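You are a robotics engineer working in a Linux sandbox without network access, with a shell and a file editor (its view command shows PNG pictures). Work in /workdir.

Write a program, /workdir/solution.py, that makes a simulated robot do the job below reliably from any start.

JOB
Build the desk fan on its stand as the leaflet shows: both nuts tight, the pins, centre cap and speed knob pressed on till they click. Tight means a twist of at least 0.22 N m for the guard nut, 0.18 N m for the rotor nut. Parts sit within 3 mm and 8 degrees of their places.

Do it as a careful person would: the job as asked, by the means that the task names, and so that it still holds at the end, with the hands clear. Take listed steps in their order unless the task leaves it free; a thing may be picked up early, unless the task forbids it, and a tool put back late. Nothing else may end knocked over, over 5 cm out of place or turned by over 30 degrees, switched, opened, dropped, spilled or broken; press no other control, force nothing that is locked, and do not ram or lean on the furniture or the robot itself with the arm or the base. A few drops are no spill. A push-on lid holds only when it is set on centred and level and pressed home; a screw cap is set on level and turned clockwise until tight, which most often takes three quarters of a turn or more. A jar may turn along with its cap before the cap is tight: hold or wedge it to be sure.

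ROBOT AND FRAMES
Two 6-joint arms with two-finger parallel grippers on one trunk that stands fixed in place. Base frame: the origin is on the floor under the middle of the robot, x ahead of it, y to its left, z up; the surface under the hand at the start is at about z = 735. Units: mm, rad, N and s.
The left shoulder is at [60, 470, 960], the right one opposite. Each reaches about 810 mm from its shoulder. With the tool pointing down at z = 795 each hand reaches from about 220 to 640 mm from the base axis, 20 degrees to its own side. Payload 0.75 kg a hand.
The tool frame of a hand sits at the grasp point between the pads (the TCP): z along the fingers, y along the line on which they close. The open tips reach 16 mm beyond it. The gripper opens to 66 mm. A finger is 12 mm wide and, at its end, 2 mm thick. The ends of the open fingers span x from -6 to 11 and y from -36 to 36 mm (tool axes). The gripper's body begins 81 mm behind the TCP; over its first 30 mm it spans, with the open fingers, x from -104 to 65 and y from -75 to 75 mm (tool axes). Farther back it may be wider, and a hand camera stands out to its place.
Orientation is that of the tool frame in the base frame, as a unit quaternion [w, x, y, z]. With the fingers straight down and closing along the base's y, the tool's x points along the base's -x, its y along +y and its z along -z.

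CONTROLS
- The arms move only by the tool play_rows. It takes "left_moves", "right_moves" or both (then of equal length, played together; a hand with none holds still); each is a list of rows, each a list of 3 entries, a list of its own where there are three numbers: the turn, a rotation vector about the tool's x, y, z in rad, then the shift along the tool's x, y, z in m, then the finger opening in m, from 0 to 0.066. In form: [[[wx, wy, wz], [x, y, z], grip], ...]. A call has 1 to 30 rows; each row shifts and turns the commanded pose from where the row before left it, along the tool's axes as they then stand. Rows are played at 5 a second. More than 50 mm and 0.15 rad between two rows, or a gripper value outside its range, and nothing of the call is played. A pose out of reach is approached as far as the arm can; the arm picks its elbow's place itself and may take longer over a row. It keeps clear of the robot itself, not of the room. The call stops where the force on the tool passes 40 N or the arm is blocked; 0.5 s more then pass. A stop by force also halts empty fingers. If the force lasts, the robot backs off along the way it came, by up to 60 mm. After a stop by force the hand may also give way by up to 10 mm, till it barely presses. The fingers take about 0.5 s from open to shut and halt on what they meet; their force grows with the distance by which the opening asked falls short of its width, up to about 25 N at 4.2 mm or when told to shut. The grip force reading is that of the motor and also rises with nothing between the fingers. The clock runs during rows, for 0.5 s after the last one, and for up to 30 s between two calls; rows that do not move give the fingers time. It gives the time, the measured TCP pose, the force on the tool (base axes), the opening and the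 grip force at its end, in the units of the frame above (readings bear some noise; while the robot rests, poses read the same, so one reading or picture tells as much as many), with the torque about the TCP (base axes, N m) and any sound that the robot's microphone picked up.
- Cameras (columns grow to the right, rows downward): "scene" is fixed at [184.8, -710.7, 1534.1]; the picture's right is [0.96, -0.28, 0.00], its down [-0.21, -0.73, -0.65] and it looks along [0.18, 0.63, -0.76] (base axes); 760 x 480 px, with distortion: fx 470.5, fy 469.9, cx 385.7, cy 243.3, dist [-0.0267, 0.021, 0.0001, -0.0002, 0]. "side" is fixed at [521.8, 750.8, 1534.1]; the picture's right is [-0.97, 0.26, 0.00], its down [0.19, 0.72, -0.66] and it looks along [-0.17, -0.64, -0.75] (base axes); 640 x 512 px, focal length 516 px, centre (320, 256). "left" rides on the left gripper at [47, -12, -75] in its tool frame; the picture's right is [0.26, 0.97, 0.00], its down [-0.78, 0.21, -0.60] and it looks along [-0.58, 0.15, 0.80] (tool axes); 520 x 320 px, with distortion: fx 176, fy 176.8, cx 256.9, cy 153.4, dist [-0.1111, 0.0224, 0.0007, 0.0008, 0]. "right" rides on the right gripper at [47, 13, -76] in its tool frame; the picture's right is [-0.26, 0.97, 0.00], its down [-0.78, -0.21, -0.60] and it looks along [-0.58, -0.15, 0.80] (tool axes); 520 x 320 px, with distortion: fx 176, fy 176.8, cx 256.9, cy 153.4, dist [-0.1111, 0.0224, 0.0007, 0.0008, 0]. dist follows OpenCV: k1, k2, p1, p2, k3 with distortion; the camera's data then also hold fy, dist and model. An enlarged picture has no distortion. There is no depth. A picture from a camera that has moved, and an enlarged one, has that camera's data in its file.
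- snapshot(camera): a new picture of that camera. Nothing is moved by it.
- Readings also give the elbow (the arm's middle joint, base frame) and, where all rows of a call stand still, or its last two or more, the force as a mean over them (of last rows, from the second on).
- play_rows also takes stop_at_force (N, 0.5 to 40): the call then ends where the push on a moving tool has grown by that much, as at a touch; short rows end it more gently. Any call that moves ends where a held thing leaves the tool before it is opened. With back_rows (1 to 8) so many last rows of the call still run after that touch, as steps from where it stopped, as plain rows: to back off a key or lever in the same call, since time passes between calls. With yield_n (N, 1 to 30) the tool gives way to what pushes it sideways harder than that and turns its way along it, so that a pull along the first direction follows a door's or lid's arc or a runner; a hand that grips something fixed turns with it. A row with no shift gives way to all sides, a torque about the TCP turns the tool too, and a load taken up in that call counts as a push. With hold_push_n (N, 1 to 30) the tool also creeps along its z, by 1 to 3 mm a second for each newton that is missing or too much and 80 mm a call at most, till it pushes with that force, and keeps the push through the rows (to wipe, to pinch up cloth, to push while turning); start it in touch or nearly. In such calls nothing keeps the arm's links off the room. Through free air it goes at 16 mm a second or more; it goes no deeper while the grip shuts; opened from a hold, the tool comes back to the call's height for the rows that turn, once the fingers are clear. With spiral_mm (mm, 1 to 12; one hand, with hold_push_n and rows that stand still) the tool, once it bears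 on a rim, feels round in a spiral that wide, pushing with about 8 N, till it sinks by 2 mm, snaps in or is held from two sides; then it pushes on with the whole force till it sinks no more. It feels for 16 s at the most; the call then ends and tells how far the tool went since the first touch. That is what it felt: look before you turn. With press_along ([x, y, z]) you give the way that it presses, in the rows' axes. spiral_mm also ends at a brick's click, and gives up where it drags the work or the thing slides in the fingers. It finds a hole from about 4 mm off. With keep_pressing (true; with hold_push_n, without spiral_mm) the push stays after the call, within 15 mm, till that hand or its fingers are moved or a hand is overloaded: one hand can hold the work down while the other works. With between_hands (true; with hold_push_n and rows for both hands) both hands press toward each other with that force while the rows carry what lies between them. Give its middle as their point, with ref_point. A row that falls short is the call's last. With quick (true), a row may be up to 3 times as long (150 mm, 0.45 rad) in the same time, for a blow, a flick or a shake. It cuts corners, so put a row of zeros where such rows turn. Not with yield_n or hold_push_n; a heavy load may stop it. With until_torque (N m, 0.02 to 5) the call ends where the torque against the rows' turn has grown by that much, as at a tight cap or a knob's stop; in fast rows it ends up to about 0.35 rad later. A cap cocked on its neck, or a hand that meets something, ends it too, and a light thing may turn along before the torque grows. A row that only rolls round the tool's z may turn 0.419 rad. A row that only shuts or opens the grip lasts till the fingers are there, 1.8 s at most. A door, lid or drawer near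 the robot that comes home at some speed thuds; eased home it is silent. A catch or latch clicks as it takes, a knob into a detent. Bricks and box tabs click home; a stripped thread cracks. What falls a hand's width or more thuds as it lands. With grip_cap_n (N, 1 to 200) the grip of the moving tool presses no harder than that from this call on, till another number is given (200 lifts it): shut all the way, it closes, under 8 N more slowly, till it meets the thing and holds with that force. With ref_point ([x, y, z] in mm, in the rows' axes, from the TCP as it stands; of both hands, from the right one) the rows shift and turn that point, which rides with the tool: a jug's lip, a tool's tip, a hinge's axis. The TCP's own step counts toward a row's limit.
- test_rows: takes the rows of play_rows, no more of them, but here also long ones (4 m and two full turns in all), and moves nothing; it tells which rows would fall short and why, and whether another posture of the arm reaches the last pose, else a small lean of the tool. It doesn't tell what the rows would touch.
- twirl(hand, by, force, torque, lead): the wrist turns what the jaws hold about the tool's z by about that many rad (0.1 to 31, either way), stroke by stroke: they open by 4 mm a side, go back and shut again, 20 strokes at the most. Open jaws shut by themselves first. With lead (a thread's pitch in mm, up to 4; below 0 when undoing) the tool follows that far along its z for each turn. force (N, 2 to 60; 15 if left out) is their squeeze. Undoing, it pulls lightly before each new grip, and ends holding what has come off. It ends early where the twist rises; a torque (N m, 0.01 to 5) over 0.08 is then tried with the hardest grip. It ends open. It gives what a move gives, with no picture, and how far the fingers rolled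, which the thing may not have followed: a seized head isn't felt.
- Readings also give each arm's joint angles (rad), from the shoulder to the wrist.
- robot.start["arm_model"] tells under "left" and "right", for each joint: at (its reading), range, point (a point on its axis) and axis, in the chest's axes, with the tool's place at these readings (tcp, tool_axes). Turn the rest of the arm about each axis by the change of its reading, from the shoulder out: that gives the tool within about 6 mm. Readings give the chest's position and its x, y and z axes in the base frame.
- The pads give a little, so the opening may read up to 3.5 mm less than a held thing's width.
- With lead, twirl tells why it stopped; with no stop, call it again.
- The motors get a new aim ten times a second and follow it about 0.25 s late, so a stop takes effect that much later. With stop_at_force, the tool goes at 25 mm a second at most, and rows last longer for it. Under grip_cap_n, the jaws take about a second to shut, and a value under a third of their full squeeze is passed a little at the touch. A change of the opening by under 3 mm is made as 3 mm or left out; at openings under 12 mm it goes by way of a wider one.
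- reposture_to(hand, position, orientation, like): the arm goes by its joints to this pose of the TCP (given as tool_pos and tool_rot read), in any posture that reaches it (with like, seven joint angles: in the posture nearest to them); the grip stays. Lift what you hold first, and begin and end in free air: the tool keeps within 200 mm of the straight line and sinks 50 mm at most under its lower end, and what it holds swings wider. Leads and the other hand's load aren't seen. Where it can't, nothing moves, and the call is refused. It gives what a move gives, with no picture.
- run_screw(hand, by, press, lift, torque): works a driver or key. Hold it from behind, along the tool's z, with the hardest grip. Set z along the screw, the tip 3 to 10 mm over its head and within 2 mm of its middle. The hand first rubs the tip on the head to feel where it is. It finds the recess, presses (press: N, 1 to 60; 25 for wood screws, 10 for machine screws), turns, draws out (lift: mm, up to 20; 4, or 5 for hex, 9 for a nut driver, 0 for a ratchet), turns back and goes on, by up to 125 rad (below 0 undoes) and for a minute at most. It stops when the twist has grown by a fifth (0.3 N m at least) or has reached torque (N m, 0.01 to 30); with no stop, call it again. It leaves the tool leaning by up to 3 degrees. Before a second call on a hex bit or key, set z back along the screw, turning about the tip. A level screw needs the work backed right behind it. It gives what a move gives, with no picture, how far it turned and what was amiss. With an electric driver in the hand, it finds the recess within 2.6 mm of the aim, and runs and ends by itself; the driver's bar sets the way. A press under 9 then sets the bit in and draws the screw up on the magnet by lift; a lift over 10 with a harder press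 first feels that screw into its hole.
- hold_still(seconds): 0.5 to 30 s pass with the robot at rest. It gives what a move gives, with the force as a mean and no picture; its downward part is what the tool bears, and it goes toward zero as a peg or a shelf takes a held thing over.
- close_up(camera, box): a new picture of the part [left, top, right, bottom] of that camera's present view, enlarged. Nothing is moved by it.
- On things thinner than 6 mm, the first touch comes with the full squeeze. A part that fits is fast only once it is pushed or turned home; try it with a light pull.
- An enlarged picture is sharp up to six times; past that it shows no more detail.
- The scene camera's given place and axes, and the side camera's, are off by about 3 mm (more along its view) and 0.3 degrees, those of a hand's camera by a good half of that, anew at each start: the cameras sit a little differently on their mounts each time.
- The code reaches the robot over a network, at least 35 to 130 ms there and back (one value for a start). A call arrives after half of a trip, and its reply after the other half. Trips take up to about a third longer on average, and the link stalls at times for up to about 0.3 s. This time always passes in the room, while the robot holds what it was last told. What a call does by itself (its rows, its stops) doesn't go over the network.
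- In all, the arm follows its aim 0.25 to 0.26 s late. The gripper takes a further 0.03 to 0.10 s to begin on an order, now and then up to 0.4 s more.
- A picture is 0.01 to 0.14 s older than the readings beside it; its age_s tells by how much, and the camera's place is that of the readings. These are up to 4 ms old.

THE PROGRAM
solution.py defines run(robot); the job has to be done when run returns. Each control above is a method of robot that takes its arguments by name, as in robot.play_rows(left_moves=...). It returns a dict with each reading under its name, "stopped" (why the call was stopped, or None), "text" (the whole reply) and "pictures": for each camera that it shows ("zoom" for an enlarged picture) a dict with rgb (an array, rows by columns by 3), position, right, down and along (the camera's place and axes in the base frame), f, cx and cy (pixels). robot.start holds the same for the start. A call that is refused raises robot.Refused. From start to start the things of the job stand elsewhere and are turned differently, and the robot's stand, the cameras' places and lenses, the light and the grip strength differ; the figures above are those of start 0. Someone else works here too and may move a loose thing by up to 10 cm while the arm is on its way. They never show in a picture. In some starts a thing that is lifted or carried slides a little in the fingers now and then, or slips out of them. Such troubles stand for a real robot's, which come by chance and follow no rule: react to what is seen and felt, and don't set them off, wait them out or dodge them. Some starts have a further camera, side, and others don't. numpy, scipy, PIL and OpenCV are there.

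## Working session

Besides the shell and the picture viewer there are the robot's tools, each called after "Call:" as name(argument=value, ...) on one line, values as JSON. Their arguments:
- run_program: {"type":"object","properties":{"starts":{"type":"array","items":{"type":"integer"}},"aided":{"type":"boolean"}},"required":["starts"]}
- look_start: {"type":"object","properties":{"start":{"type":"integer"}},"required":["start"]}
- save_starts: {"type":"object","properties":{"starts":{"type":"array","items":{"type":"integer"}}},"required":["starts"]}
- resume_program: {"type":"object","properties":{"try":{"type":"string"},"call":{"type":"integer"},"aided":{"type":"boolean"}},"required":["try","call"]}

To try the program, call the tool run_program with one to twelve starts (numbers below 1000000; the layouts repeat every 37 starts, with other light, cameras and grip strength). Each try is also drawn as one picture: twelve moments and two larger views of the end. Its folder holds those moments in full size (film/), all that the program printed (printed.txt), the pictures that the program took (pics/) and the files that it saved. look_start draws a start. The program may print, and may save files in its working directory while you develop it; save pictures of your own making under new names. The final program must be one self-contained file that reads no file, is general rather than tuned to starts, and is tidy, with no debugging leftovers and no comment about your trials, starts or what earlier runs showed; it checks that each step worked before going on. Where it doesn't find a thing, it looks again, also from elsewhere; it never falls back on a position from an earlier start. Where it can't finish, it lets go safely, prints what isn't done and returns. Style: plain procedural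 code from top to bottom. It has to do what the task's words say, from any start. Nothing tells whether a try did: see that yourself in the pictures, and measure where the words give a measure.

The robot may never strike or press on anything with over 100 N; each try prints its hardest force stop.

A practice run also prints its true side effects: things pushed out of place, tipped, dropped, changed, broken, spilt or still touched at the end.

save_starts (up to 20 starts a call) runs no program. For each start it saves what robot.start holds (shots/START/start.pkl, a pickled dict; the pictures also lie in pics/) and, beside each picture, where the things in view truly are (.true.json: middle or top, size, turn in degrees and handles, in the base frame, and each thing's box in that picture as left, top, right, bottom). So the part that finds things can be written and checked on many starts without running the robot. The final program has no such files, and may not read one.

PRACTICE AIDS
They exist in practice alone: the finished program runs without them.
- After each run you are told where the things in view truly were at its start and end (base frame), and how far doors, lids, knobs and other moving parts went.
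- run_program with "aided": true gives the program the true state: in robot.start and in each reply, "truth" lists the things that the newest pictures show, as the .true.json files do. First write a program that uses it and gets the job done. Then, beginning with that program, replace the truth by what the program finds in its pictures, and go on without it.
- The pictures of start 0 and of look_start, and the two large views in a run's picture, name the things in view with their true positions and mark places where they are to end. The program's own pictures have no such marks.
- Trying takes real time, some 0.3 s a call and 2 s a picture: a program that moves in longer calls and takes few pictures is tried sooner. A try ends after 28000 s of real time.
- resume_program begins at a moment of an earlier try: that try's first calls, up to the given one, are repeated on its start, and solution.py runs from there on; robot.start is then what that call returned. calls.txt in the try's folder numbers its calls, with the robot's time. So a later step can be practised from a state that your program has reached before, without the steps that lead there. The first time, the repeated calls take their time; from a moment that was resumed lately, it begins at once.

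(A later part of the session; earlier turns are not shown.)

```bash
cd /workdir && cat dev/src/70_handling.py dev/src/75_site.py dev/src/80_mounting.py
```

```text
# ---------------------------------------------------------------- taking parts and putting them down

def look_at_load(hand, name):
    """Looks how the part sits in the fingers now."""
    slips = [spread((mm, 0.1, mm), (deg / 4, deg, deg / 4)) for mm, deg in ((0.6, 1), (2.5, 5), (5, 14))]
    loosen(name, slips[0])
    return look(hand, name, *slips[1:], least=0.55)


def check_load(hand, name):
    if ARMS[hand]["width"] < 1 or not look_at_load(hand, name):
        raise Trouble(f"the {name} is not in the hand as it should be")


def grasp(name, way):
    hand, grip = way["hand"], way["grip"]
    park(other_hand(hand))
    hover = max(35, corners_of(name)[:, 2].max() - apply(where(name) @ grip, TIP)[2] + 12)
    travel(hand, raised(where(name) @ grip, hover), way["opening"])
    loosen(name, on_top(1.5, 5 * (NODES[name]["kind"] in ("pin", "blade", "hub"))))
    found = look(hand, name, on_top(6, 20), least=0.58)
    doubtful = NODES[name]["parent"] is None and (not found or NODES[name]["kind"] == "pin" and found["match"] < 0.88)
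    if doubtful and search_near(hand, name, 8, found["match"] + 0.1 if found else 0.72) or not found:
        raise Trouble(f"the {name} is not where it was")
    slide_to(hand, raised(where(name) @ grip, hover - 22), 8, rest=1)
    look(hand, name, on_top(6, 20))
    slide_to(hand, where(name) @ grip, 5)
    settle(hand, where(name) @ grip, (1.2, 1.2, 1.5), TIP)
    set_fingers(hand, 0, 4)
    say("grip", name, ARMS[hand]["width"], gap(where(hand), where(name) @ grip)[:3])  # dev
    if not -7 < ARMS[hand]["width"] - way["width"] < 2 or ARMS[hand]["width"] < 1:
        raise Trouble(f"the fingers did not close on the {name}")
    hang(name, hand)
    loosen(name, spread((0.7, 2, 0.4), (2, 1, 3)))


def take(name, way):
    grasp(name, way)
    slide_to(way["hand"], raised(where(way["hand"]), 28), 7, rest=1)
    check_load(way["hand"], name)


def draw_up(hand, rise):
    follow(hand, column(hand, where(hand), rise)[1:] or [ARMS[hand]["q"]], rest=1)


def let_go(hand, name, parent, by=10):
    """Opens the fingers by so much and draws the hand up from the part, which stays with parent."""
    set_fingers(hand, min(ARMS[hand]["width"] + by, 66), 3)
    hang(name, parent)
    loosen(name, spread(1.2, 2))
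    rebase(hand)
    draw_up(hand, max(corners_of(name)[:, 2].max() - apply(where(hand), TIP)[2], 0) + 22)


def put_down(hand, name, X):
    travel(hand, raised(X @ inv(NODES[name]["pose"]), 18))
    look_at_load(hand, name)
    for _ in range(4):
        slide_to(hand, raised(X @ inv(NODES[name]["pose"]), -1.5), 4, rest=1)
        if where(name)[2, 3] - X[2, 3] < 0.7:
            break
    let_go(hand, name, None)
    rest_on_table(name)
    look(hand, name, on_top(6, 20))


def fetch(name, goals, rise, straight=False):
    """Gets the part into a hand that can take it to one of the goals, by way of the table if need be."""
    for k in range(4):
        way = plan(name, goals, rise, straight, relay=RELAY * (1 + k))
        say("PLAN", name, way["hand"], "cost %.2f" % way["cost"], way["final"], way["goal"][:3, 3].round(), "tilt", (np.arccos(-np.array([(where(name) @ way["grip"])[2, 2], (way["goal"] @ way["grip"])[2, 2]])) / DEG).round())  # dev
        if way["cost"] == np.inf:
            break
        take(name, way)
        if way["final"]:
            return way
        put_down(way["hand"], name, way["goal"])
    raise Trouble(f"no way to bring the {name} to its place")


# ---------------------------------------------------------------- a place to build in

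POST, LUG = (0, -112.1), 100.0
# kind: its height on the stand
SEATS = {"knob": 19.7, "rear guard": 94.6, "guard nut": 98.3, "spacer": 110.8, "hub": 120.9, "blade": 125,
         "cover": 139.2, "rotor nut": 153.8, "front guard": 134.3, "pin": 145.3, "cap": 195.3}


def seats_for(kind):
    """Every pose, in the stand's frame, that a part of this kind may have on the fan."""
    quarters = np.array([upright(yaw=k * PI / 2) for k in range(4)])
    spins = np.array([upright(z=SEATS[kind], yaw=k * PI / 12) for k in range(24)])
    if kind == "pin":
        return (quarters[:, None] @ upright(yaw=PI / 4) @ upright(LUG) @ spins).reshape(-1, 4, 4)
    if kind in ROUND:
        return upright(*POST) @ spins if kind == "knob" else spins
    return quarters @ upright(17 * (kind == "blade"), 0, SEATS[kind])


def reach_costs(points, tilts=TILTS, rise=35):
    """For each hand, how awkward it is to bring the fingertips to the points."""
    return np.array([np.min([arm_cost(hand, pointing(points + (0, 0, 15), np.arctan2(*(points - SHOULDER[hand]).T[1::-1]),
                                                     tilt * DEG), rise) for tilt in tilts], 0) for hand in HANDS])


def loose_parts():
    return [name for name in parts() if NODES[name]["parent"] is None and name not in ("stand", "rack")]


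def stages_to(sites):
    """The poses through which the stand slides to each of the sites."""
    here = where("stand")
    turns = wrap(np.arctan2(sites[:, 1, 0], sites[:, 0, 0]) - yaw_of(here))
    return np.array([frame(here[:3, 3] + share * (sites - here)[:, :3, 3], about_z(yaw_of(here) + share * turns))
                     for share in np.arange(1, 7) / 6])


def handover_costs(sites):
    """For the fan at each site, how awkward the best spot is at which one hand can leave a part for the other, with
    the left or with the right one pointing straight down."""
    roomy = cv2.distanceTransform(JOB.ground, cv2.DIST_L2, 3)[::25, ::25] > 45
    spots = np.c_[GRID[::25, ::25][roomy], np.full(roomy.sum(), JOB.table)]
    cost = reach_costs(spots, (0,)) + reach_costs(spots, TILTS[:4])[::-1]
    spots, cost = spots[cost.min(0) < np.inf], cost[:, None, cost.min(0) < np.inf]
    wrists = [spots + 100 * unit((SHOULDER[hand] - spots) * (1, 1, 0)) for hand in HANDS]
    room = np.min([norm(sites[:, None, :3, 3] - points, axis=2) for points in [spots, *wrists]], 0)
    x, y = np.moveaxis(np.linalg.inv(sites)[:, :2] @ np.c_[spots, np.ones(len(spots))].T, 1, 0)
    blocked = (room < 130) | (abs(x) < 110) & (abs(y + 35) < 145)
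    return RELAY + np.where(blocked, np.inf, cost + 0.04 * np.maximum(175 - room, 0)).min(2, initial=15)


def site_costs(sites):
    """How hard it is to build the fan with its stand at each of these poses."""
    def at(x, y, z):
        return (sites @ (x, y, z, 1))[:, :3]

    placing = {"knob": reach_costs(at(*POST, 25), (0, 15)), "guard nut": 3 * reach_costs(at(0, 0, 102), (0,), 110),
               "rotor nut": 3 * reach_costs(at(0, 0, 158), (0,), 50)}
    for k, (pin, blade) in enumerate(zip(names_of("pin"), names_of("blade"))):
        lug = np.array([sites @ upright(yaw=(k + 0.5) * PI / 2) @ tips_at((LUG, 0, 150), turn, -45 * DEG)
                        for turn in (-0.3, 0, 0.3)])
        slot = np.array([sites @ upright(yaw=k * PI / 2) @ tips_at((17, 0, 143), 0, tilt * DEG) for tilt in (-15, -28)])
        placing[pin] = np.array([arm_cost(hand, lug, 45).min(0) for hand in HANDS])
        placing[blade] = np.minimum([arm_cost(hand, slot, 45).min(0) for hand in HANDS],
                                    reach_costs(at(*about_z(k * PI / 2) @ (17, 0, 143)), (0,), 45))
    on_shaft, handover = 1.5 * reach_costs(at(0, 0, 130), rise=80), handover_costs(sites)
    total, back = 0, np.linalg.inv(stages_to(sites))
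    for name in loose_parts():
        kind, outline = NODES[name]["kind"], apply(where(name), skin_of(shape_of(name))[::8])
        taking = np.minimum(reach_costs(outline.mean(0, keepdims=True)), 99)
        near = back[:, :, :2] @ np.c_[outline, np.ones(len(outline))].T
        under = ((abs(near[:, :, 0]) < 80) & (abs(near[:, :, 1] + 35) < 113)).any((0, 2))
        beside = norm(near[-1].mean(-1), axis=1) < 165 * (kind not in ("knob", "rear guard"))
        in_the_way = (under | beside) * RELAY * (4 if kind.endswith("guard") else 1)
        passing = handover if kind in TIGHT else handover[::-1] * (3 if kind.endswith("guard") else 1)
        fetching = np.maximum(np.minimum(taking - taking.min(), passing), in_the_way)
        total = total + (placing.get(name, on_shaft) + fetching).min(0)
    return total


def choose_site():
    """Where the stand should be: where it is, unless another place is much easier."""
    here = where("stand")
    x, y, yaw = np.mgrid[JOB.edge + 55:600:20, -280:281:20, 0:2 * PI - 0.01:PI / 12].reshape(3, -1)
    sites = frame(np.c_[x, y, 0 * x + JOB.table], about_z(yaw))
    free = JOB.ground.copy()
    if "rack" in NODES:
        cv2.fillConvexPoly(free, footprint(SHAPES["rack"], where("rack")), 0)
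    foot = stages_to(sites)[1:, :, :2] @ np.c_[SHAPES["stand"]["edges"][:20, :3], np.ones(20)].T
    u, v = np.moveaxis(np.clip(np.int32(foot - CORNER[:, None]), 0, (CELL * CELLS - 1)[:, None]), 2, 0)
    sites = np.r_[[here], sites[(cv2.distanceTransform(free, cv2.DIST_L2, 3)[u, v] > 12).all((0, 2))]]
    cost = site_costs(sites) + 4 * (np.arange(len(sites)) > 0) + 0.003 * norm((sites - here)[:, :3, 3], axis=1)
    cost += 0.5 * norm((sites - here)[:, :3, 0], axis=1)
    grips, _, _, taking = taking_costs("stand", standing("stand"))
    best = np.argsort(cost)[:300]
    sliding = np.array([arm_cost(hand, stages_to(sites[best])[:, :, None] @ grips, 20).max(0) for hand in HANDS]) + taking
    choice = best[np.argmin(cost[best] + sliding.min((0, 2)) * (best > 0))]
    say("SITE", here[:2, 3], round(yaw_of(here) / DEG), "->", sites[choice][:2, 3], round(yaw_of(sites[choice]) / DEG), "cost", np.array([cost[choice], cost[0], cost.min()]), sliding.min((0, 2))[best == choice])  # dev
    return sites[choice], choice > 0


def in_the_way(name, planned):
    """Whether the part stands where the planned things are to be, or could not be taken from beside the fan."""
    skin = apply(where(name), skin_of(shape_of(name)))
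    swept = np.concatenate([skin * (1, 1, 0) + (0, 0, JOB.table + z) for z in (10, 100, 115, 135)])
    if min(distances(shape, apply(inv(X), swept)).min() for shape, X in planned) < 12:
        return True
    later = taking_costs(name, standing(name, "stand") + planned[:3])[3].min()
    return later > taking_costs(name, standing(name))[3].min() + 3


def make_room(names, planned):
    """Puts aside those of the parts that are in the way of the planned things."""
    site = JOB.planned[0][1]
    for name in sorted(names, key=lambda n: norm(where(n)[:3, 3] - site[:3, 3])):
        if in_the_way(name, planned):
            kind = NODES[name]["kind"]
            way = plan(name, site @ seats_for(kind), 60, kind in TIGHT, aside=True)
            say("ASIDE", name, way["hand"], "cost %.2f" % way["cost"], way["goal"][:3, 3].round())  # dev
            if way["cost"] < np.inf:
                take(name, way)
                put_down(way["hand"], name, way["goal"])


def plan_fan(site):
    JOB.planned = [(SHAPES["stand"], site)] + [(SHAPES[kind], site @ seats_for(kind)[0])
                                               for kind in ("rear guard", "front guard")]


def slide_stand(site):
    """The stand is too heavy for one hand to carry, so it slides over the table, pulled up a little."""
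    grips, widths, openings, taking = taking_costs("stand", standing("stand"))
    sliding = np.array([arm_cost(hand, stages_to(site[None])[:, :, None] @ grips, 20).max(0) for hand in HANDS])
    if (taking + sliding).min() == np.inf:
        raise Trouble("no way to slide the stand")
    h, _, g = np.unravel_index((taking + sliding).argmin(), taking.shape)
    hand = HANDS[h]
    grasp("stand", {"hand": hand, "grip": grips[g], "width": widths[g], "opening": openings[g]})
    for _ in range(4):
        poses = [raised(X @ grips[g], 7) for X in between(where("stand"), site, 5)]
        stopped = lead(hand, path_through(hand, poses), rest=2)["stopped"]
        if not stopped or ARMS[hand]["width"] < widths[g] - 7:
            break
    state(hand, "slid")  # dev
    bear(hand, 0)
    set_fingers(hand, openings[g], 3)
    let_go(hand, "stand", None, 0)
    loosen("stand", spread((4, 4, 4), (3, 3, 6)))
    rest_on_table("stand")
    look_at_fan([*fixed_cameras(), hand])


def place_stand():
    site, elsewhere = choose_site()
    for _ in range(3 * elsewhere):
        plan_fan(site)
        JOB.planned += [(SHAPES["stand"], X) for X in stages_to(site[None])[:, 0]]
        make_room(loose_parts(), JOB.planned[:1] * 3 + JOB.planned[3:])
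        slide_stand(site)
        say("SLID", gap(where("stand"), site))  # dev
        if norm(gap(where("stand"), site) * [1, 1, 0, 0, 0, 100]) < 14:
            break
    plan_fan(where("stand"))


# ---------------------------------------------------------------- mounting a part

# kind: the part that takes it, and its heights on the stand where it meets something narrow
FITS = {"knob": ("stand", 28.2), "rear guard": ("stand", 97.7), "guard nut": ("stand", 109.5),
        "spacer": ("stand", 167, 136.4), "hub": ("stand", 167, 136.4), "blade": ("hub", 138.9),
        "cover": ("stand", 167, 155), "rotor nut": ("stand", 167), "front guard": ("rear guard", 139),
        "pin": ("front guard", 158.8), "cap": ("front guard", 201.3)}
FIRMLY = (7, 11, 15, 19, 23, 27, 30)  # N


def fan_for(kind):
    """The stand's frame as the part that takes this kind shows it."""
    base = FITS[kind][0]
    return where(base) @ upright(z=-SEATS.get(base, 0))


def height_of(name):
    return (inv(fan_for(NODES[name]["kind"])) @ where(name))[2, 3]


def open_seats(kind):
    seats = seats_for(kind)
    for name in mounted():
        if NODES[name]["kind"] == kind:
            seats = seats[norm((fan_for(kind) @ seats - where(name))[:, :3, 3], axis=1) > 12]
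    return seats


def tool_for(name, seat, height):
    """The tool's pose that holds the part over its seat, at this height on the stand."""
    return fan_for(NODES[name]["kind"]) @ raised(seat, height - seat[2, 3]) @ inv(NODES[name]["pose"])


def look_at_fan(cameras, *names):
    """Looks how the stand has shifted, and at these parts."""
    loosen("stand", on_top(1, 0.5))
    guard = [name for name in mounted() if name in ("rear guard", "front guard")][-1:]
    for last in (False, True):
        found = [look(camera, "stand", on_top(4, 4), on_top(10, 15), least=0.66) for camera in cameras]
        if any(found) or last or not any(search_near(c, "stand", 45, 0.68) for c in cameras if c not in HANDS):
            break
    for camera, name in itertools.product(cameras, dict.fromkeys(guard + list(names))):
        if name != "stand":
            look(camera, name, *[] if any(found) else [on_top(2, 1.5)])


def off_seat(name, seat):
    """How far the part is from the seat: mm sideways, mm too high, and degrees."""
    miss = inv(fan_for(NODES[name]["kind"]) @ seat) @ where(name)
    angle = lean_of(miss) if NODES[name]["kind"] in ROUND else norm(rotvec(miss))
    return norm(miss[:2, 3]), miss[2, 3], angle / DEG


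def bring(name):
    """Fetches the part and holds it over its place. Gives the hand and the seat."""
    kind = NODES[name]["kind"]
    (base, gate, *_), seats = FITS[kind], open_seats(kind)
    way = fetch(name, fan_for(kind) @ seats, gate - SEATS[kind] + 22, kind in TIGHT)
    hand, seat = way["hand"], seats[way["index"]]
    for rise in (max(25, 160 - gate) if kind != "knob" else 25, 0):
        above = column(hand, tool_for(name, seat, gate + 18), rise)
        if not above:
            raise Trouble(f"out of the {hand} arm's reach")
        travel(hand, true_tool(hand, above[-1]))
        check_load(hand, name)
        look_at_fan([*fixed_cameras(), hand], base, name)
    return hand, seat


def line_up(hand, name, seat, gate):
    """Holds the part just over its way in."""
    if height_of(name) < gate + 3:
        slide_to(hand, raised(where(hand), gate + 9 - height_of(name)), 4)
    slide_to(hand, tool_for(name, seat, gate + 6), 5, rest=1)
    check_load(hand, name)
    look_at_fan([hand], FITS[NODES[name]["kind"]][0])
    ok = settle(hand, tool_for(name, seat, gate + 2.5), (0.6, 1.2, 0.8), NODES[name]["pose"][:3, 3])
    say("lined up", ok, rel(name))  # dev


def press(hand, name, forces, depth=-np.inf):
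    """Presses the part down with one force after the other, till it clicks or has sunk to depth."""
    clicks = JOB.clicks
    for force in forces:
        if JOB.clicks == clicks and height_of(name) > depth:
            bear(hand, force, NODES[name]["pose"][:3, 3])
            say("bear", force, ARMS[hand]["force"], rel(name))  # dev


def feel_round(hand):
    """Feels in a spiral for the way in."""
    arm, down = ARMS[hand], (-where(hand)[2, :3]).tolist()
    if not send(hand, [arm["aim"]] * 5, hold_push_n=8, spiral_mm=3, press_along=down)["stopped"]:
        send(hand, [arm["aim"]] * 8, hold_push_n=1, press_along=down)
        arm["aim"] = arm["q"] + SAG


def enter(hand, name, seat, gate):
    """Gets the part past a narrow place."""
    inside = max(gate - 2.5, seat[2, 3] + 1.5)
    for _ in range(4):
        line_up(hand, name, seat, gate)
        push_to(hand, tool_for(name, seat, max(gate - 5.5, seat[2, 3] - 2)), 2)
        say("pushed", rel(name))  # dev
        press(hand, name, (4,), inside)
        if height_of(name) > inside:
            feel_round(hand)
            say("spiral", rel(name))  # dev
            press(hand, name, (4,), inside)
        check_load(hand, name)
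        look_at_fan([hand], FITS[NODES[name]["kind"]][0])
        aside, _, angle = off_seat(name, seat)
        say("load", rel(name), np.array(off_seat(name, seat)))  # dev
        if height_of(name) < inside + 0.5 and aside < 3 and angle < 9:
            return
    raise Trouble(f"the {name} does not go in")


def release(hand, name, seat):
    """Lets go of the part and looks whether it sits as it should, unless a click or its twist has shown that."""
    kind = NODES[name]["kind"]
    base = FITS[kind][0]
    bear(hand, 0)
    let_go(hand, name, base)
    loosen(name, spread((0.5, 0.5, 2), 1))
    look_at_fan([*fixed_cameras(), hand], base)
    found = [look(camera, name, spread(3, 6)) for camera in (hand, *fixed_cameras())]
    aside, high, angle = off_seat(name, seat)
    say("DONE", rel(name), np.array([aside, high, angle]), [bool(f) for f in found])  # dev
    if kind not in (*CLICKING, *TIGHT) and (not any(found) or aside > 2.4 or abs(high) > 1.8 or angle > 6.5):
        hang(name, None)
        raise Trouble(f"the {name} does not sit right")
    spin = 1e3 if kind in ROUND else 1.5
    pin_down(name, base, inv(where(base)) @ fan_for(kind) @ seat, spread((0.4, 0.4, 1), (0.7, 0.7, spin)))


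def put_on(name):
    kind, clicks = NODES[name]["kind"], JOB.clicks
    hand, seat = bring(name)
    for gate in FITS[kind][1:]:
        if gate == FITS[kind][1] or height_of(name) > gate - 2.5:
            enter(hand, name, seat, gate)
    if JOB.clicks == clicks:
        push_to(hand, tool_for(name, seat, seat[2, 3] - 1))
        say("down", rel(name))  # dev
        if kind in CLICKING:
            press(hand, name, FIRMLY)
        else:
            press(hand, name, (3, 7), seat[2, 3] + 0.7)
    if kind in CLICKING and JOB.clicks == clicks:
        raise Trouble(f"the {name} did not click")
    release(hand, name, seat)
```

```bash
cd /workdir && cat dev/src/85_nuts.py dev/src/90_job.py; cat dev/exp/base.py 2>/dev/null || cat exp/base.py; cat dev/x.sh dev/S dev/T dev/V dev/ed.py
```

```text
# ---------------------------------------------------------------- the nuts

STROKE = 2.85  # the wrist rolls from so far on one side to so far on the other


def rolled(hand):
    return -SIDE[hand] * ARMS[hand]["q"][5]


def roll(hand, by, step, **options):
    """Rolls the wrist, clockwise seen from the hand. Gives whether it was stopped."""
    arm, n = ARMS[hand], int(np.ceil(abs(by) / step + 1e-6))
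    for k in range(0, n, 30):
        rows = [[[0, 0, by / n], [0, 0, 0], arm["opening"] / 1000]] * min(30, n - k)
        reply = JOB.robot.play_rows(**{hand + "_moves": rows}, **options)
        take_readings(reply)
        arm["aim"] = arm["q"] if reply["stopped"] else arm["aim"] - np.eye(6)[5] * SIDE[hand] * by / n * len(rows)
        if reply["stopped"]:
            return True
    return False


def regrip(hand, name):
    """Opens, rolls back, looks how high the nut stands and takes it anew."""
    width, height, _ = GRIPS[name]
    bear(hand, 0)
    set_fingers(hand, width + 12)
    hang(name, "stand")
    rebase(hand)
    roll(hand, -STROKE - rolled(hand), 0.41)
    rebase(hand)
    loosen(name, spread((0.5, 0.5, 2), 0.5))
    look_at_fan([hand, *fixed_cameras()], name)
    say("NUT", rel(name), rel("stand", None))  # dev
    for _ in range(2):
        T = where("stand") @ tips_at((0, 0, height_of(name) + height), 0, 0) @ frame((2.5, 0, 0))
        T = T @ upright(yaw=yaw_of(inv(T) @ where(hand)))
        if settle(hand, T, (1.2, 1.5, 1.2)):
            break
    set_fingers(hand, 0, 3)
    say("regrip", gap(where(hand), T)[:3], ARMS[hand]["width"])  # dev
    hang(name, hand)
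    if ARMS[hand]["width"] < width - 8:
        raise Trouble(f"the fingers did not close on the {name}")


def tighten(hand, name, force):
    """Turns the nut on in small steps, and presses on it so that the stand does not turn along. The twist that is
    asked allows for the wrist's friction; it counts only while the fingertips are clear of what is under the nut."""
    bear(hand, force, (0, 0, TIP[2]))
    for _ in range(20):
        roll(hand, 0.03, 0.015)
        say("twist", round(-ARMS[hand]["twist"], 2), round(height_of(name), 1))  # dev
        if -ARMS[hand]["twist"] > TIGHT[name] + 0.16:
            return height_of(name) + GRIPS[name][1] > SEATS[name]
    return False


def screw_on(name):
    seat, force = upright(z=SEATS[name]), 11
    if name in mounted():
        way = plan(name, where(name)[None], 20, True, relay=np.inf)
        hand = way["hand"]
        grasp(name, way)
    else:
        hand, seat = bring(name)
        enter(hand, name, seat, FITS[name][1])
    for _ in range(20):
        step, torque = (0.1, 0.1) if height_of(name) < SEATS[name] + 2.2 else (0.35, 0.2)
        push_to(hand, raised(where(hand), -2.5))
        stopped = roll(hand, STROKE - rolled(hand), step, until_torque=torque)
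        say("stroke", round(rolled(hand), 2), stopped)  # dev
        regrip(hand, name)
        if stopped and height_of(name) < SEATS[name] + 1.2:
            if tighten(hand, name, force):
                return release(hand, name, seat)
            force = min(force + 3, 20)
            regrip(hand, name)
    raise Trouble(f"the {name} does not get tight")


# ---------------------------------------------------------------- when a step fails

def is_fast(name):
    """Whether the part cannot be lifted off where it is."""
    if name in TIGHT:
        aside, high, _ = off_seat(name, upright(z=SEATS[name]))
        return aside < 6 and -6 < high < 7.5
    return name == "stand"


def set_down(hand, name):
    """Puts what the hand holds on the nearest free spot of the table, or just over it if the fingers stand out."""
    spots, detour = free_spots(name)
    grip, things = inv(NODES[name]["pose"]), standing(name) + JOB.planned
    reach = arm_cost(hand, spots @ grip, 35)
    nearest = np.argsort(reach + detour)[:200]
    for lift in (0, 3, 6, 10, 16):
        for spot in raised(spots[nearest[reach[nearest] < np.inf]], lift):
            if arm_cost(hand, spot @ grip, 35) < np.inf and crowding(
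                    hand, spot @ grip, min(ARMS[hand]["width"] + 12, 66), obstacles(hand, things), 35) < 6:
                return put_down(hand, name, spot)
    raise Trouble(f"no room to put the {name} down")


def free_hands():
    """Sets down what the hands still hold and draws them back."""
    for hand in HANDS:
        name = held_by(hand)
        bear(hand, 0)
        if name and not is_fast(name) and ARMS[hand]["width"] > 1:
            draw_up(hand, 40)
            set_down(hand, name)
        else:
            set_fingers(hand, min(ARMS[hand]["width"] + 12, 66), 3)
            if name:
                hang(name, "stand" if name in TIGHT and is_fast(name) else None)
            draw_up(hand, 60)
    for hand in HANDS:
        park(hand)


def take_stock():
    """Looks whether the stand and the loose parts are where they were, and searches for those that are not."""
    look_at_fan(fixed_cameras())
    gone = [name for name in loose_parts() if not any(look(camera, name, least=0.65) for camera in fixed_cameras())]
    say("GONE", gone)  # dev
    missing = find(gone) if gone else []
    say("MISSING", missing)  # dev


def attempt(step, name):
    """Does the step; after any trouble it clears the hands, looks around and begins the step anew."""
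    last = None
    for _ in range(6):
        try:
            if last:
                free_hands()
                take_stock()
            return step(name)
        except (Trouble, JOB.robot.Refused) as trouble:
            say("TROUBLE", trouble)  # dev
            last = trouble
            JOB.tried += [(hand, where(hand)) for hand in HANDS]
    raise Trouble(last)


# ---------------------------------------------------------------- the job

STEPS = [name for kind in ("stand", *SEATS) for name in names_of(kind)]  # the leaflet's order


def carry_out(name):
    if name == "stand":
        if JOB.ground is None:
            survey()
            checkpoint("survey")  # dev
        return place_stand()
    if name not in NODES and find([name]):
        raise Trouble(f"could not find the {name}")
    if name == "rear guard":
        plan_fan(where("stand"))
        make_room([other for other in loose_parts() if other != name], JOB.planned)
    (screw_on if name in TIGHT else put_on)(name)


def run(robot):
    begin(robot)
    for done, name in enumerate(STEPS):
        try:
            say("=====", name)  # dev
            attempt(carry_out, name)
            checkpoint(name)  # dev
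        except Trouble as trouble:
            print(f"Stopped because {trouble}. Not done: {', '.join(STEPS[done:])}.")
            break
    else:
        print("The fan is built.")
    try:
        free_hands()
    except (Trouble, robot.Refused) as trouble:
        print(f"The hands could not be drawn back: {trouble}.")
import gzip, pickle, traceback, os, time
np.set_printoptions(precision=2,suppress=True,linewidth=200)
DEV=SimpleNamespace(n=0,log=open('log.txt','w'),data=[],t=0.0,calls=0,hand=None,real=time.time())
def say(*a):
    print('%6.1f c%d'%(DEV.t,DEV.calls),*a,file=DEV.log,flush=True)
def drawn(view, items, screen=None, text=None):
    im=view['rgb'][:,:,::-1].astype(np.float32);im=np.ascontiguousarray(np.clip(im*np.clip(110/im.mean(),1,2.5),0,255).astype(np.uint8))
    for k,(shape,X) in enumerate(items):
        m=sample(shape,X,view,screen,5.0,900)
        if not len(m['w']): continue
        uv,n,J=imaged(m,X,view);off,cl=nearest_edges(view,uv,n,2.5)
        for p,ok in zip(uv,(cl>0.5)&(abs(off)<1.3)):
            cv2.circle(im,tuple(int(v) for v in np.round(p*16)),12,(0,255,0) if ok else (0,0,255),-1,cv2.LINE_AA,4)
    if text: cv2.putText(im,text,(3,14),0,0.5,(0,255,255),1)
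    return im
def seen(name,view,shape,found,screen,good,X):
    DEV.n+=1;g=gap(X,found['pose'])
    txt='%03d %s %s m%.2f n%d s%.0f %s'%(DEV.n,view['camera'],name,found['match'],found['count'],found['surprise'],'' if good else 'BAD')
    say('  see',txt,g[:3].round(1),(g[3:]/DEG).round(1))
    cv2.imwrite('v%03d.jpg'%DEV.n,drawn(view,[(shape,found['pose'])],screen,txt),[1,85])
    if view['camera'] in HANDS: DEV.data.append(dict(n=DEV.n,name=name,cam=view['camera'],q=ARMS[view['camera']]['q'].copy(),rel=inv(view['pose'])@found['pose'],R=view['pose'][:3,:3],info=found['info'],good=good,parent=NODES[name]['parent'],match=found['match']))
def photo(camera,p,size=30,text=''):
    v=zoom(camera,np.array([p],float),size)
    if v is not None:
        DEV.n+=1;cv2.imwrite('v%03d.jpg'%DEV.n,drawn(v,[],None,'%03d %s'%(DEV.n,text)),[1,85]);say('  photo',DEV.n,camera,text)
class Spy:
    def __init__(s,r): s.r=r;s.start=r.start;s.Refused=r.Refused
    def __getattr__(s,k):
        def f(**kw):
            r=getattr(s.r,k)(**kw);DEV.calls+=1
            if 'time' in r:
                DEV.t=r['time']
                extra=[l for l in r['text'].split('\n') if not l.startswith(('stop','time:','left_','right_','chest','left joints allow','right joints allow'))]
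                if extra or r.get('stopped'): say('  <',k,r.get('stopped'),extra)
            return r
        return f
KIND={'fan stand':'stand','brass spacer':'spacer','rotor hub':'hub','fan blade':'blade','hub cover':'cover','guard pin':'pin'}
def true_pose(t):
    k=KIND.get(t['name'],t['name']);X=upright(*t['centre'][:2],735,t['yaw']*DEG)
    if k=='stand': X=X@upright(0,35)
    if k=='blade': X=X@upright(-29,0)
    if k=='pin': X=X@frame((0,0,6.45),rot((0,PI/2,0)))
    return k,X
def from_truth(truth):
    n={}
    for t in truth:
        k,X=true_pose(t);n[k]=n.get(k,0)+1
        add_node(k+(' %d'%n[k] if k in('blade','pin') else ''),None,X,spread((2,2,0.1),(0.05,0.05,0.01 if k in ROUND and k!='pin' else 3)),kind=k)
job_run=run
def main(robot): job_run(robot)
def run(robot):
    try: main(Spy(robot))
    except Exception: print(traceback.format_exc().strip().split("\n")[-1][:150]);say(traceback.format_exc())
    say('end; real',round(time.time()-DEV.real))
    pickle.dump((DEV.data,NODES,JOB.cov,ARMS,CAMERAS and {k:{a:b for a,b in v.items() if a in('pose','f','dist','centre','size')} for k,v in CAMERAS.items()}),open('state.pkl','wb'))
def checkpoint(tag):
    cams={k:{a:b for a,b in v.items() if a in('pose','f','dist','centre','size')} for k,v in CAMERAS.items()}
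    job={k:v for k,v in vars(JOB).items() if k!='robot'}
    with gzip.open('ck_%s.pkl.gz'%tag.replace(' ','_'),'wb') as f: pickle.dump((NODES,ARMS,cams,job,DEV.calls,DEV.t),f)
    say('CHECKPOINT',tag,'real',round(time.time()-DEV.real))
def restore(robot,path):
    n,a,c,job,DEV.calls,DEV.t=pickle.load(gzip.open(path));NODES.update(n);ARMS.update(a);CAMERAS.update(c);vars(JOB).update(job);JOB.robot=robot
def azimuth(hand,p): return np.arctan2(*(np.array(p)-SHOULDER[hand])[1::-1])
def state(h,tag=''):
    a=ARMS[h];say(tag,'tip',apply(where(h),TIP).round(1),'w',a['width'],'F',a['force'],'pre',gap(tool_at(h,a['q']),tool_at(h,a['aim']-SAG))[:3].round(1))
def rel(name,other='stand'):
    g=inv(where(other))@where(name);return '%s rel %s %s'%(name,g[:3,3],(rotvec(g)/DEG).round(1))
cd /workdir/dev; cat exp/base.py "$@" > exp/cur.py; python build.py exp/cur.py
#!/bin/bash
# S start from n: compact log
W=170 /workdir/dev/G $1 "${2:-SITE}" 3000 | sed 's/^ *[0-9.]* c[0-9]* //' | paste -sd' ' | sed 's/ \(=====\|PLAN\|ASIDE\|grip\|lined\|pushed\|bear\|spiral\|load\|DONE\|TROUBLE\|GONE\|  <\|NUT\|stroke\|  more\|twist\|down\)/\n\1/g' | cut -c1-190 | head -${3:-70}
#!/bin/bash
# T run: troubles per start
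for d in /workdir/runs/$1_start*; do echo "## $(basename $d) $(tail -1 $d/log.txt | cut -c1-40) $(grep -v -e Warning -e '# dev' $d/printed.txt | head -1 | cut -c1-90)"
awk '/=====/{s=$4" "$5} /TROUBLE|SEARCH|SITE|ASIDE|thud|crack|passed its limit|blocked|MISSING ..[a-z]/{print "  ["s"]",$0}' $d/log.txt | sed 's/; the commanded pose.*//; s/  */ /g' | cut -c1-${W:-150} | head -${N:-14}; done
#!/bin/bash
# V start cols width n...  montage of v pictures of the newest run
d=$(/workdir/dev/L $1 $RUN); c=$2; w=$3; shift 3; f=""; for n in "$@"; do f="$f $d/v$(printf %03d $((10#$n))).jpg"; done
python /workdir/dev/mont.py /workdir/view/a.png $c $w 1.0 $f
def sub(f,a,b,n=1):
    import glob
    p,=glob.glob('/workdir/dev/src/'+f+'*.py');t=open(p).read();assert t.count(a)==n,(f,t.count(a),a);open(p,'w').write(t.replace(a,b))
def fun(f,name,new):
    import glob,re
    p,=glob.glob('/workdir/dev/src/'+f+'*.py');t=open(p).read()
    m=re.search(r'^def '+name+r'\(.*?(?=^\S|\Z)',t[t.index('def '+name+'('):][1:].join(['d','']),re.S|re.M)
    i=t.index('\ndef '+name+'(')+1;m=re.search(r'\n\n\n|\n*\Z',t[i:]);j=i+m.start()
    open(p,'w').write(t[:i]+new.strip('\n')+t[j:] if new.strip() else t[:i]+t[j+3:])
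```

```bash
cd /workdir && RUN=028 dev/S 41 "===== front guard" 70
```

```text
===== front guard
PLAN front guard right cost 1.97 True [370. 130. 869.] tilt [38. 38.]
grip front guard 42.2 [-0.04 -0.19  0.27]
lined up True front guard rel [  0.46   0.34 141.91] [ -0.3   0.1 -90.7]
pushed front guard rel [  2.75   0.66 134.03] [  0.2  -0.3 -90.7]
load front guard rel [  2.51   0.87 134.31] [ -0.   -0.1 -90.9] [ 1.92 -0.05  0.27]
down front guard rel [  3.15   0.34 134.49] [  0.3  -0.5 -90.3]
DONE front guard rel [  2.09   0.7  134.14] [ -0.1   0.1 -90.2] [ 1.47 -0.21  0.5 ] [True, True, True]
===== pin 1
PLAN pin 1 right cost 2.79 True [420.  44. 881.] tilt [36. 54.]
grip pin 1 11.2 [-0.32  0.74 -0.43]
lined up True pin 1 rel [-68.98 -69.76 160.39] [-0.  -0.1 29.6]
pushed pin 1 rel [-68.35 -69.84 153.96] [ 0.  -0.  30.1]
load pin 1 rel [-68.4  -70.03 153.92] [ 0.2 -0.2 30.3] [0.66 8.46 0.39]
down pin 1 rel [-66.53 -71.8  152.95] [ 0.1 -1.  29.5]
bear 7 [-1.3 -0.1 14.6] pin 1 rel [-66.58 -71.89 152.79] [-0.7 -0.6 29.8]
bear 11 [-0.3 -0.4 19. ] pin 1 rel [-68.37 -72.63 151.5 ] [-2.1  0.5 30.6]
bear 15 [-9.2 -8.4 19.4] pin 1 rel [-76.59 -78.06 141.75] [-4.2  3.6 32.1]
  < play_rows stopped in row 5 (right hand): the held thing left the tool; the commanded pose is now the measured one []
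bear 19 [-0.6  0.1  2.3] pin 1 rel [-100.83  -83.16   90.5 ] [-5.5 11.4 34.9]
bear 23 [2.7 1.8 3.1] pin 1 rel [-131.5   -86.12   41.29] [-6.5 19.5 38.3]
bear 27 [-1.8 -1.4  8.3] pin 1 rel [-162.51  -88.36   -3.52] [-7.6 26.7 41.8]
bear 30 [ 5.4  8.6 35.8] pin 1 rel [-162.39  -88.73   -4.44] [-11.1  28.8  44.1]
TROUBLE the pin 1 did not click
GONE ['pin 1'] MISSING []
PLAN pin 1 right cost 7.93 False [550. -89. 741.] tilt [28. 28.] SEARCH pin 1 right 0.11254573145863454 88.0 [-4.46 -0.09 -0.24  0.   -0.   -0.78]
TROUBLE the pin 1 is not where it was
GONE ['pin 1'] MISSING ['pin 1']
PLAN pin 1 right cost 9.43 False [550. -89. 741.] tilt [28. 28.] SEARCH pin 1 right 0.25331799116006326 103.0 [-16.97 -20.62   1.29  -0.    -0.    -0.63]
TROUBLE the pin 1 is not where it was
GONE ['pin 1'] MISSING []
PLAN pin 1 right cost 8.82 False [575. -90. 741.] tilt [36. 36.] SEARCH pin 1 right 0.14101131593105648 84.0 [-7.92  2.96 -0.11  0.   -0.   -1.61]
TROUBLE the pin 1 is not where it was
GONE ['pin 1'] MISSING ['pin 1']
PLAN pin 1 right cost 9.99 False [575. -65. 741.] tilt [45. 45.] SEARCH pin 1 right 0.22121923369971327 107.0 [-32.73 -26.84  -3.42  -0.     0.    -1.67]
TROUBLE the pin 1 is not where it was
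GONE ['pin 1'] MISSING []
PLAN pin 1 right cost 7.62 False [ 575. -115.  741.] tilt [28. 28.] SEARCH pin 1 right 0.07636250886989059 86.0 [-3.55 -3.23  0.02 -0.   -0.   -0.79]
TROUBLE the pin 1 is not where it was end; real 2736
```

```bash
cd /workdir && RUN=028 dev/S 43 "===== front guard" 60; cat dev/G dev/L; ls runs | tail -14; cat dev/slips.py dev/stat.py | head -60
```

```text
===== front guard
PLAN front guard right cost 1.10 True [343.  80. 870.] tilt [28. 28.]
grip front guard 41.9 [-1.76  0.22 -1.21]
lined up True front guard rel [ -0.05  -0.06 142.95] [   0.2    0.  -177.7]
pushed front guard rel [ -0.9    0.05 133.87] [  -0.1   -0.4 -177.9]
load front guard rel [ -0.59   0.55 134.19] [   0.   -0. -178.] [ 0.69 -0.46  0.27]
down front guard rel [ -1.12  -2.46 134.36] [  -0.2   -1.2 -177.8]
DONE front guard rel [ -0.88  -1.28 134.5 ] [   0.1   -0.  -177.8] [ 1.72 -0.14  0.09] [True, True, True]
===== pin 1
PLAN pin 1 right cost 4.56 False [ 375. -264.  741.] tilt [0. 1.]
grip pin 1 11.2 [-1.32 -0.2  -0.52]
PLAN pin 1 right cost 2.83 True [392.  -7. 881.] tilt [36. 55.]
grip pin 1 11.2 [ 0.21  0.42 -0.22]
lined up True pin 1 rel [-74.7   66.94 161.13] [  0.   -0.3 -58.2]
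pushed pin 1 rel [-74.52  65.53 153.79] [ -0.    0.1 -57.9]
load pin 1 rel [-74.4   65.58 154.1 ] [ -0.2  -0.2 -58.3] [1.17 8.76 0.21]
down pin 1 rel [-74.69  64.25 152.77] [ -0.8  -0.4 -58. ]
bear 7 [ 1.5  0.7 13.5] pin 1 rel [-74.69  64.25 152.71] [ -1.3   0.3 -57.6]
bear 11 [ 1.8  1.  18.2] pin 1 rel [-75.73  66.46 149.57] [ -1.5   2.4 -56.4]
bear 15 [ 3.   0.4 20.7] pin 1 rel [-81.55  73.45 141.55] [ -1.6   5.7 -55.1]
  < play_rows stopped in row 5 (right hand): the held thing left the tool; the commanded pose is now the measured one []
bear 19 [-0.4  0.1 -0.6] pin 1 rel [-82.15  95.53  98.41] [  2.3  11.5 -51.4]
bear 23 [-2.5 -1.8  2.7] pin 1 rel [-81.67 123.8   54.82] [  6.6  17.1 -47.3]
bear 27 [1.4 0.4 3.4] pin 1 rel [-80.81 154.39  14.47] [ 10.5  22.1 -42.5]
bear 30 [ 2.7  5.3 20.3] pin 1 rel [-79.82 169.1   -3.69] [ 11.5  25.4 -39. ]
TROUBLE the pin 1 did not click
GONE ['pin 1'] MISSING ['pin 1']
PLAN pin 1 right cost 2.46 True [393.  -6. 881.] tilt [20. 47.] SEARCH pin 1 right 0.43504944101736026 27.0 [-8.8  51.69  1.83  0.   -0.   -0.56]
TROUBLE the pin 1 is not where it was
GONE ['pin 1'] MISSING ['pin 1']
PLAN pin 1 right cost 3.41 True [393.  -6. 881.] tilt [20. 47.] SEARCH pin 1 right 0.21332594863683577 58.0 [ 6.07 23.04  0.55 -0.    0.   -0.26]
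TROUBLE the pin 1 is not where it was
GONE ['pin 1'] MISSING ['pin 1']
PLAN pin 1 right cost 3.96 True [393.  -6. 881.] tilt [20. 47.] SEARCH pin 1 right 0.15560722149352138 67.0 [ 1.25  2.14 -0.01 -0.    0.    0.74]
TROUBLE the pin 1 is not where it was
GONE ['pin 1'] MISSING ['pin 1']
PLAN pin 1 right cost 4.34 True [393.  -6. 881.] tilt [23. 47.] SEARCH pin 1 right 0.2774740053092186 53.0 [-16.07 -13.14   0.75   0.     0.    -2.77]
TROUBLE the pin 1 is not where it was
GONE ['pin 1'] MISSING ['pin 1']
PLAN pin 1 right cost 4.91 True [393.  -6. 881.] tilt [20. 47.] SEARCH pin 1 right 0.18964849310531898 61.0 [ 9.34 20.76  0.54 -0.    0.    0.49]
TROUBLE the pin 1 is not where it was end; real 3070
#!/bin/bash
# G start [from-pattern] [n]: log without the see lines
d=$(/workdir/dev/L $1 $RUN); grep -v -e "  see " -e "  seed" -e "  photo" -e "None \[.stops so far[^,]*,[^,]*\]$" -e CHECKPOINT -e "^ *[0-9.]* c[0-9]*  tip " $d/log.txt | sed -n "/${2:-SITE}/,\$p" | grep -v "^  File\|^    .*(\|^ *[~^]" | cut -c1-${W:-230} | head -${3:-60}
#!/bin/bash
# L start [run]: path of newest run folder
ls -d /workdir/runs/${2}*_start$1 | tail -1
027_start8
027_start9
028_start10
028_start12
028_start14
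028_start17
028_start18
028_start37
028_start38
028_start41
028_start42
028_start43
028_start7
028_start9
import sys,glob,re,numpy as np
for d in sorted(glob.glob('/workdir/runs/%s_start*'%sys.argv[1]),key=lambda p:int(p.split('start')[1])):
    o=[];last=''
    for l in open(d+'/log.txt'):
        m=re.match(r' *([0-9.]+) c\d+ +see (\d+) (left|right) ([a-z ]+?\d?) m([0-9.]+) n(\d+) s(\d+) (BAD)? *\[(.*?)\] \[(.*?)\]',l)
        if m:
            g=np.array(m[9].split(),float);r=np.array(m[10].split(),float)
            if not m[8] and float(m[1])>60 and np.linalg.norm(g)>float(sys.argv[2]) and m[4]!='stand': o.append('%s %s %.0fmm(%s)'%(m[2],m[4],np.linalg.norm(g),last))
        w=l.split()
        if len(w)>2: last=w[2][:4]
    print(d.split('start')[1],'; '.join(o))
import sys,glob,re,collections
R=collections.defaultdict(list)
for d in sorted(glob.glob('/workdir/runs/%s_start*'%sys.argv[1]),key=lambda p:int(p.split('start')[1])):
    txt=open(d+'/log.txt').read();parts=re.split(r'\n *([0-9.]+) c\d+ ===== ','\n'+txt)
    for k in range(1,len(parts),2):
        name=parts[k+1].split('\n')[0].rstrip(' 1234');b=parts[k+1]
        ts=re.findall(r'\n *([0-9.]+) c\d+ ',b);dt=float(ts[-1])-float(parts[k]) if ts else 0
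        s=''
        for l in b.split('\n'):
            if ' lined up ' in l: s+='L' if 'True' in l else 'l'
            elif ' spiral ' in l: s+='@'
            elif ' TROUBLE' in l: s+='!'
            elif ' PLAN ' in l and 'False' in l: s+='r'
            elif ' ASIDE ' in l: s+='a'
            elif 'snap' in l: s+='c'+re.search(r'bear (\d+)|$',b[b.index(l):]).group(0)[5:]
        R[name].append('%s:%s/%d'%(d.split('start')[1],s,dt))
for n,v in R.items(): print(n,' '.join(v))
```

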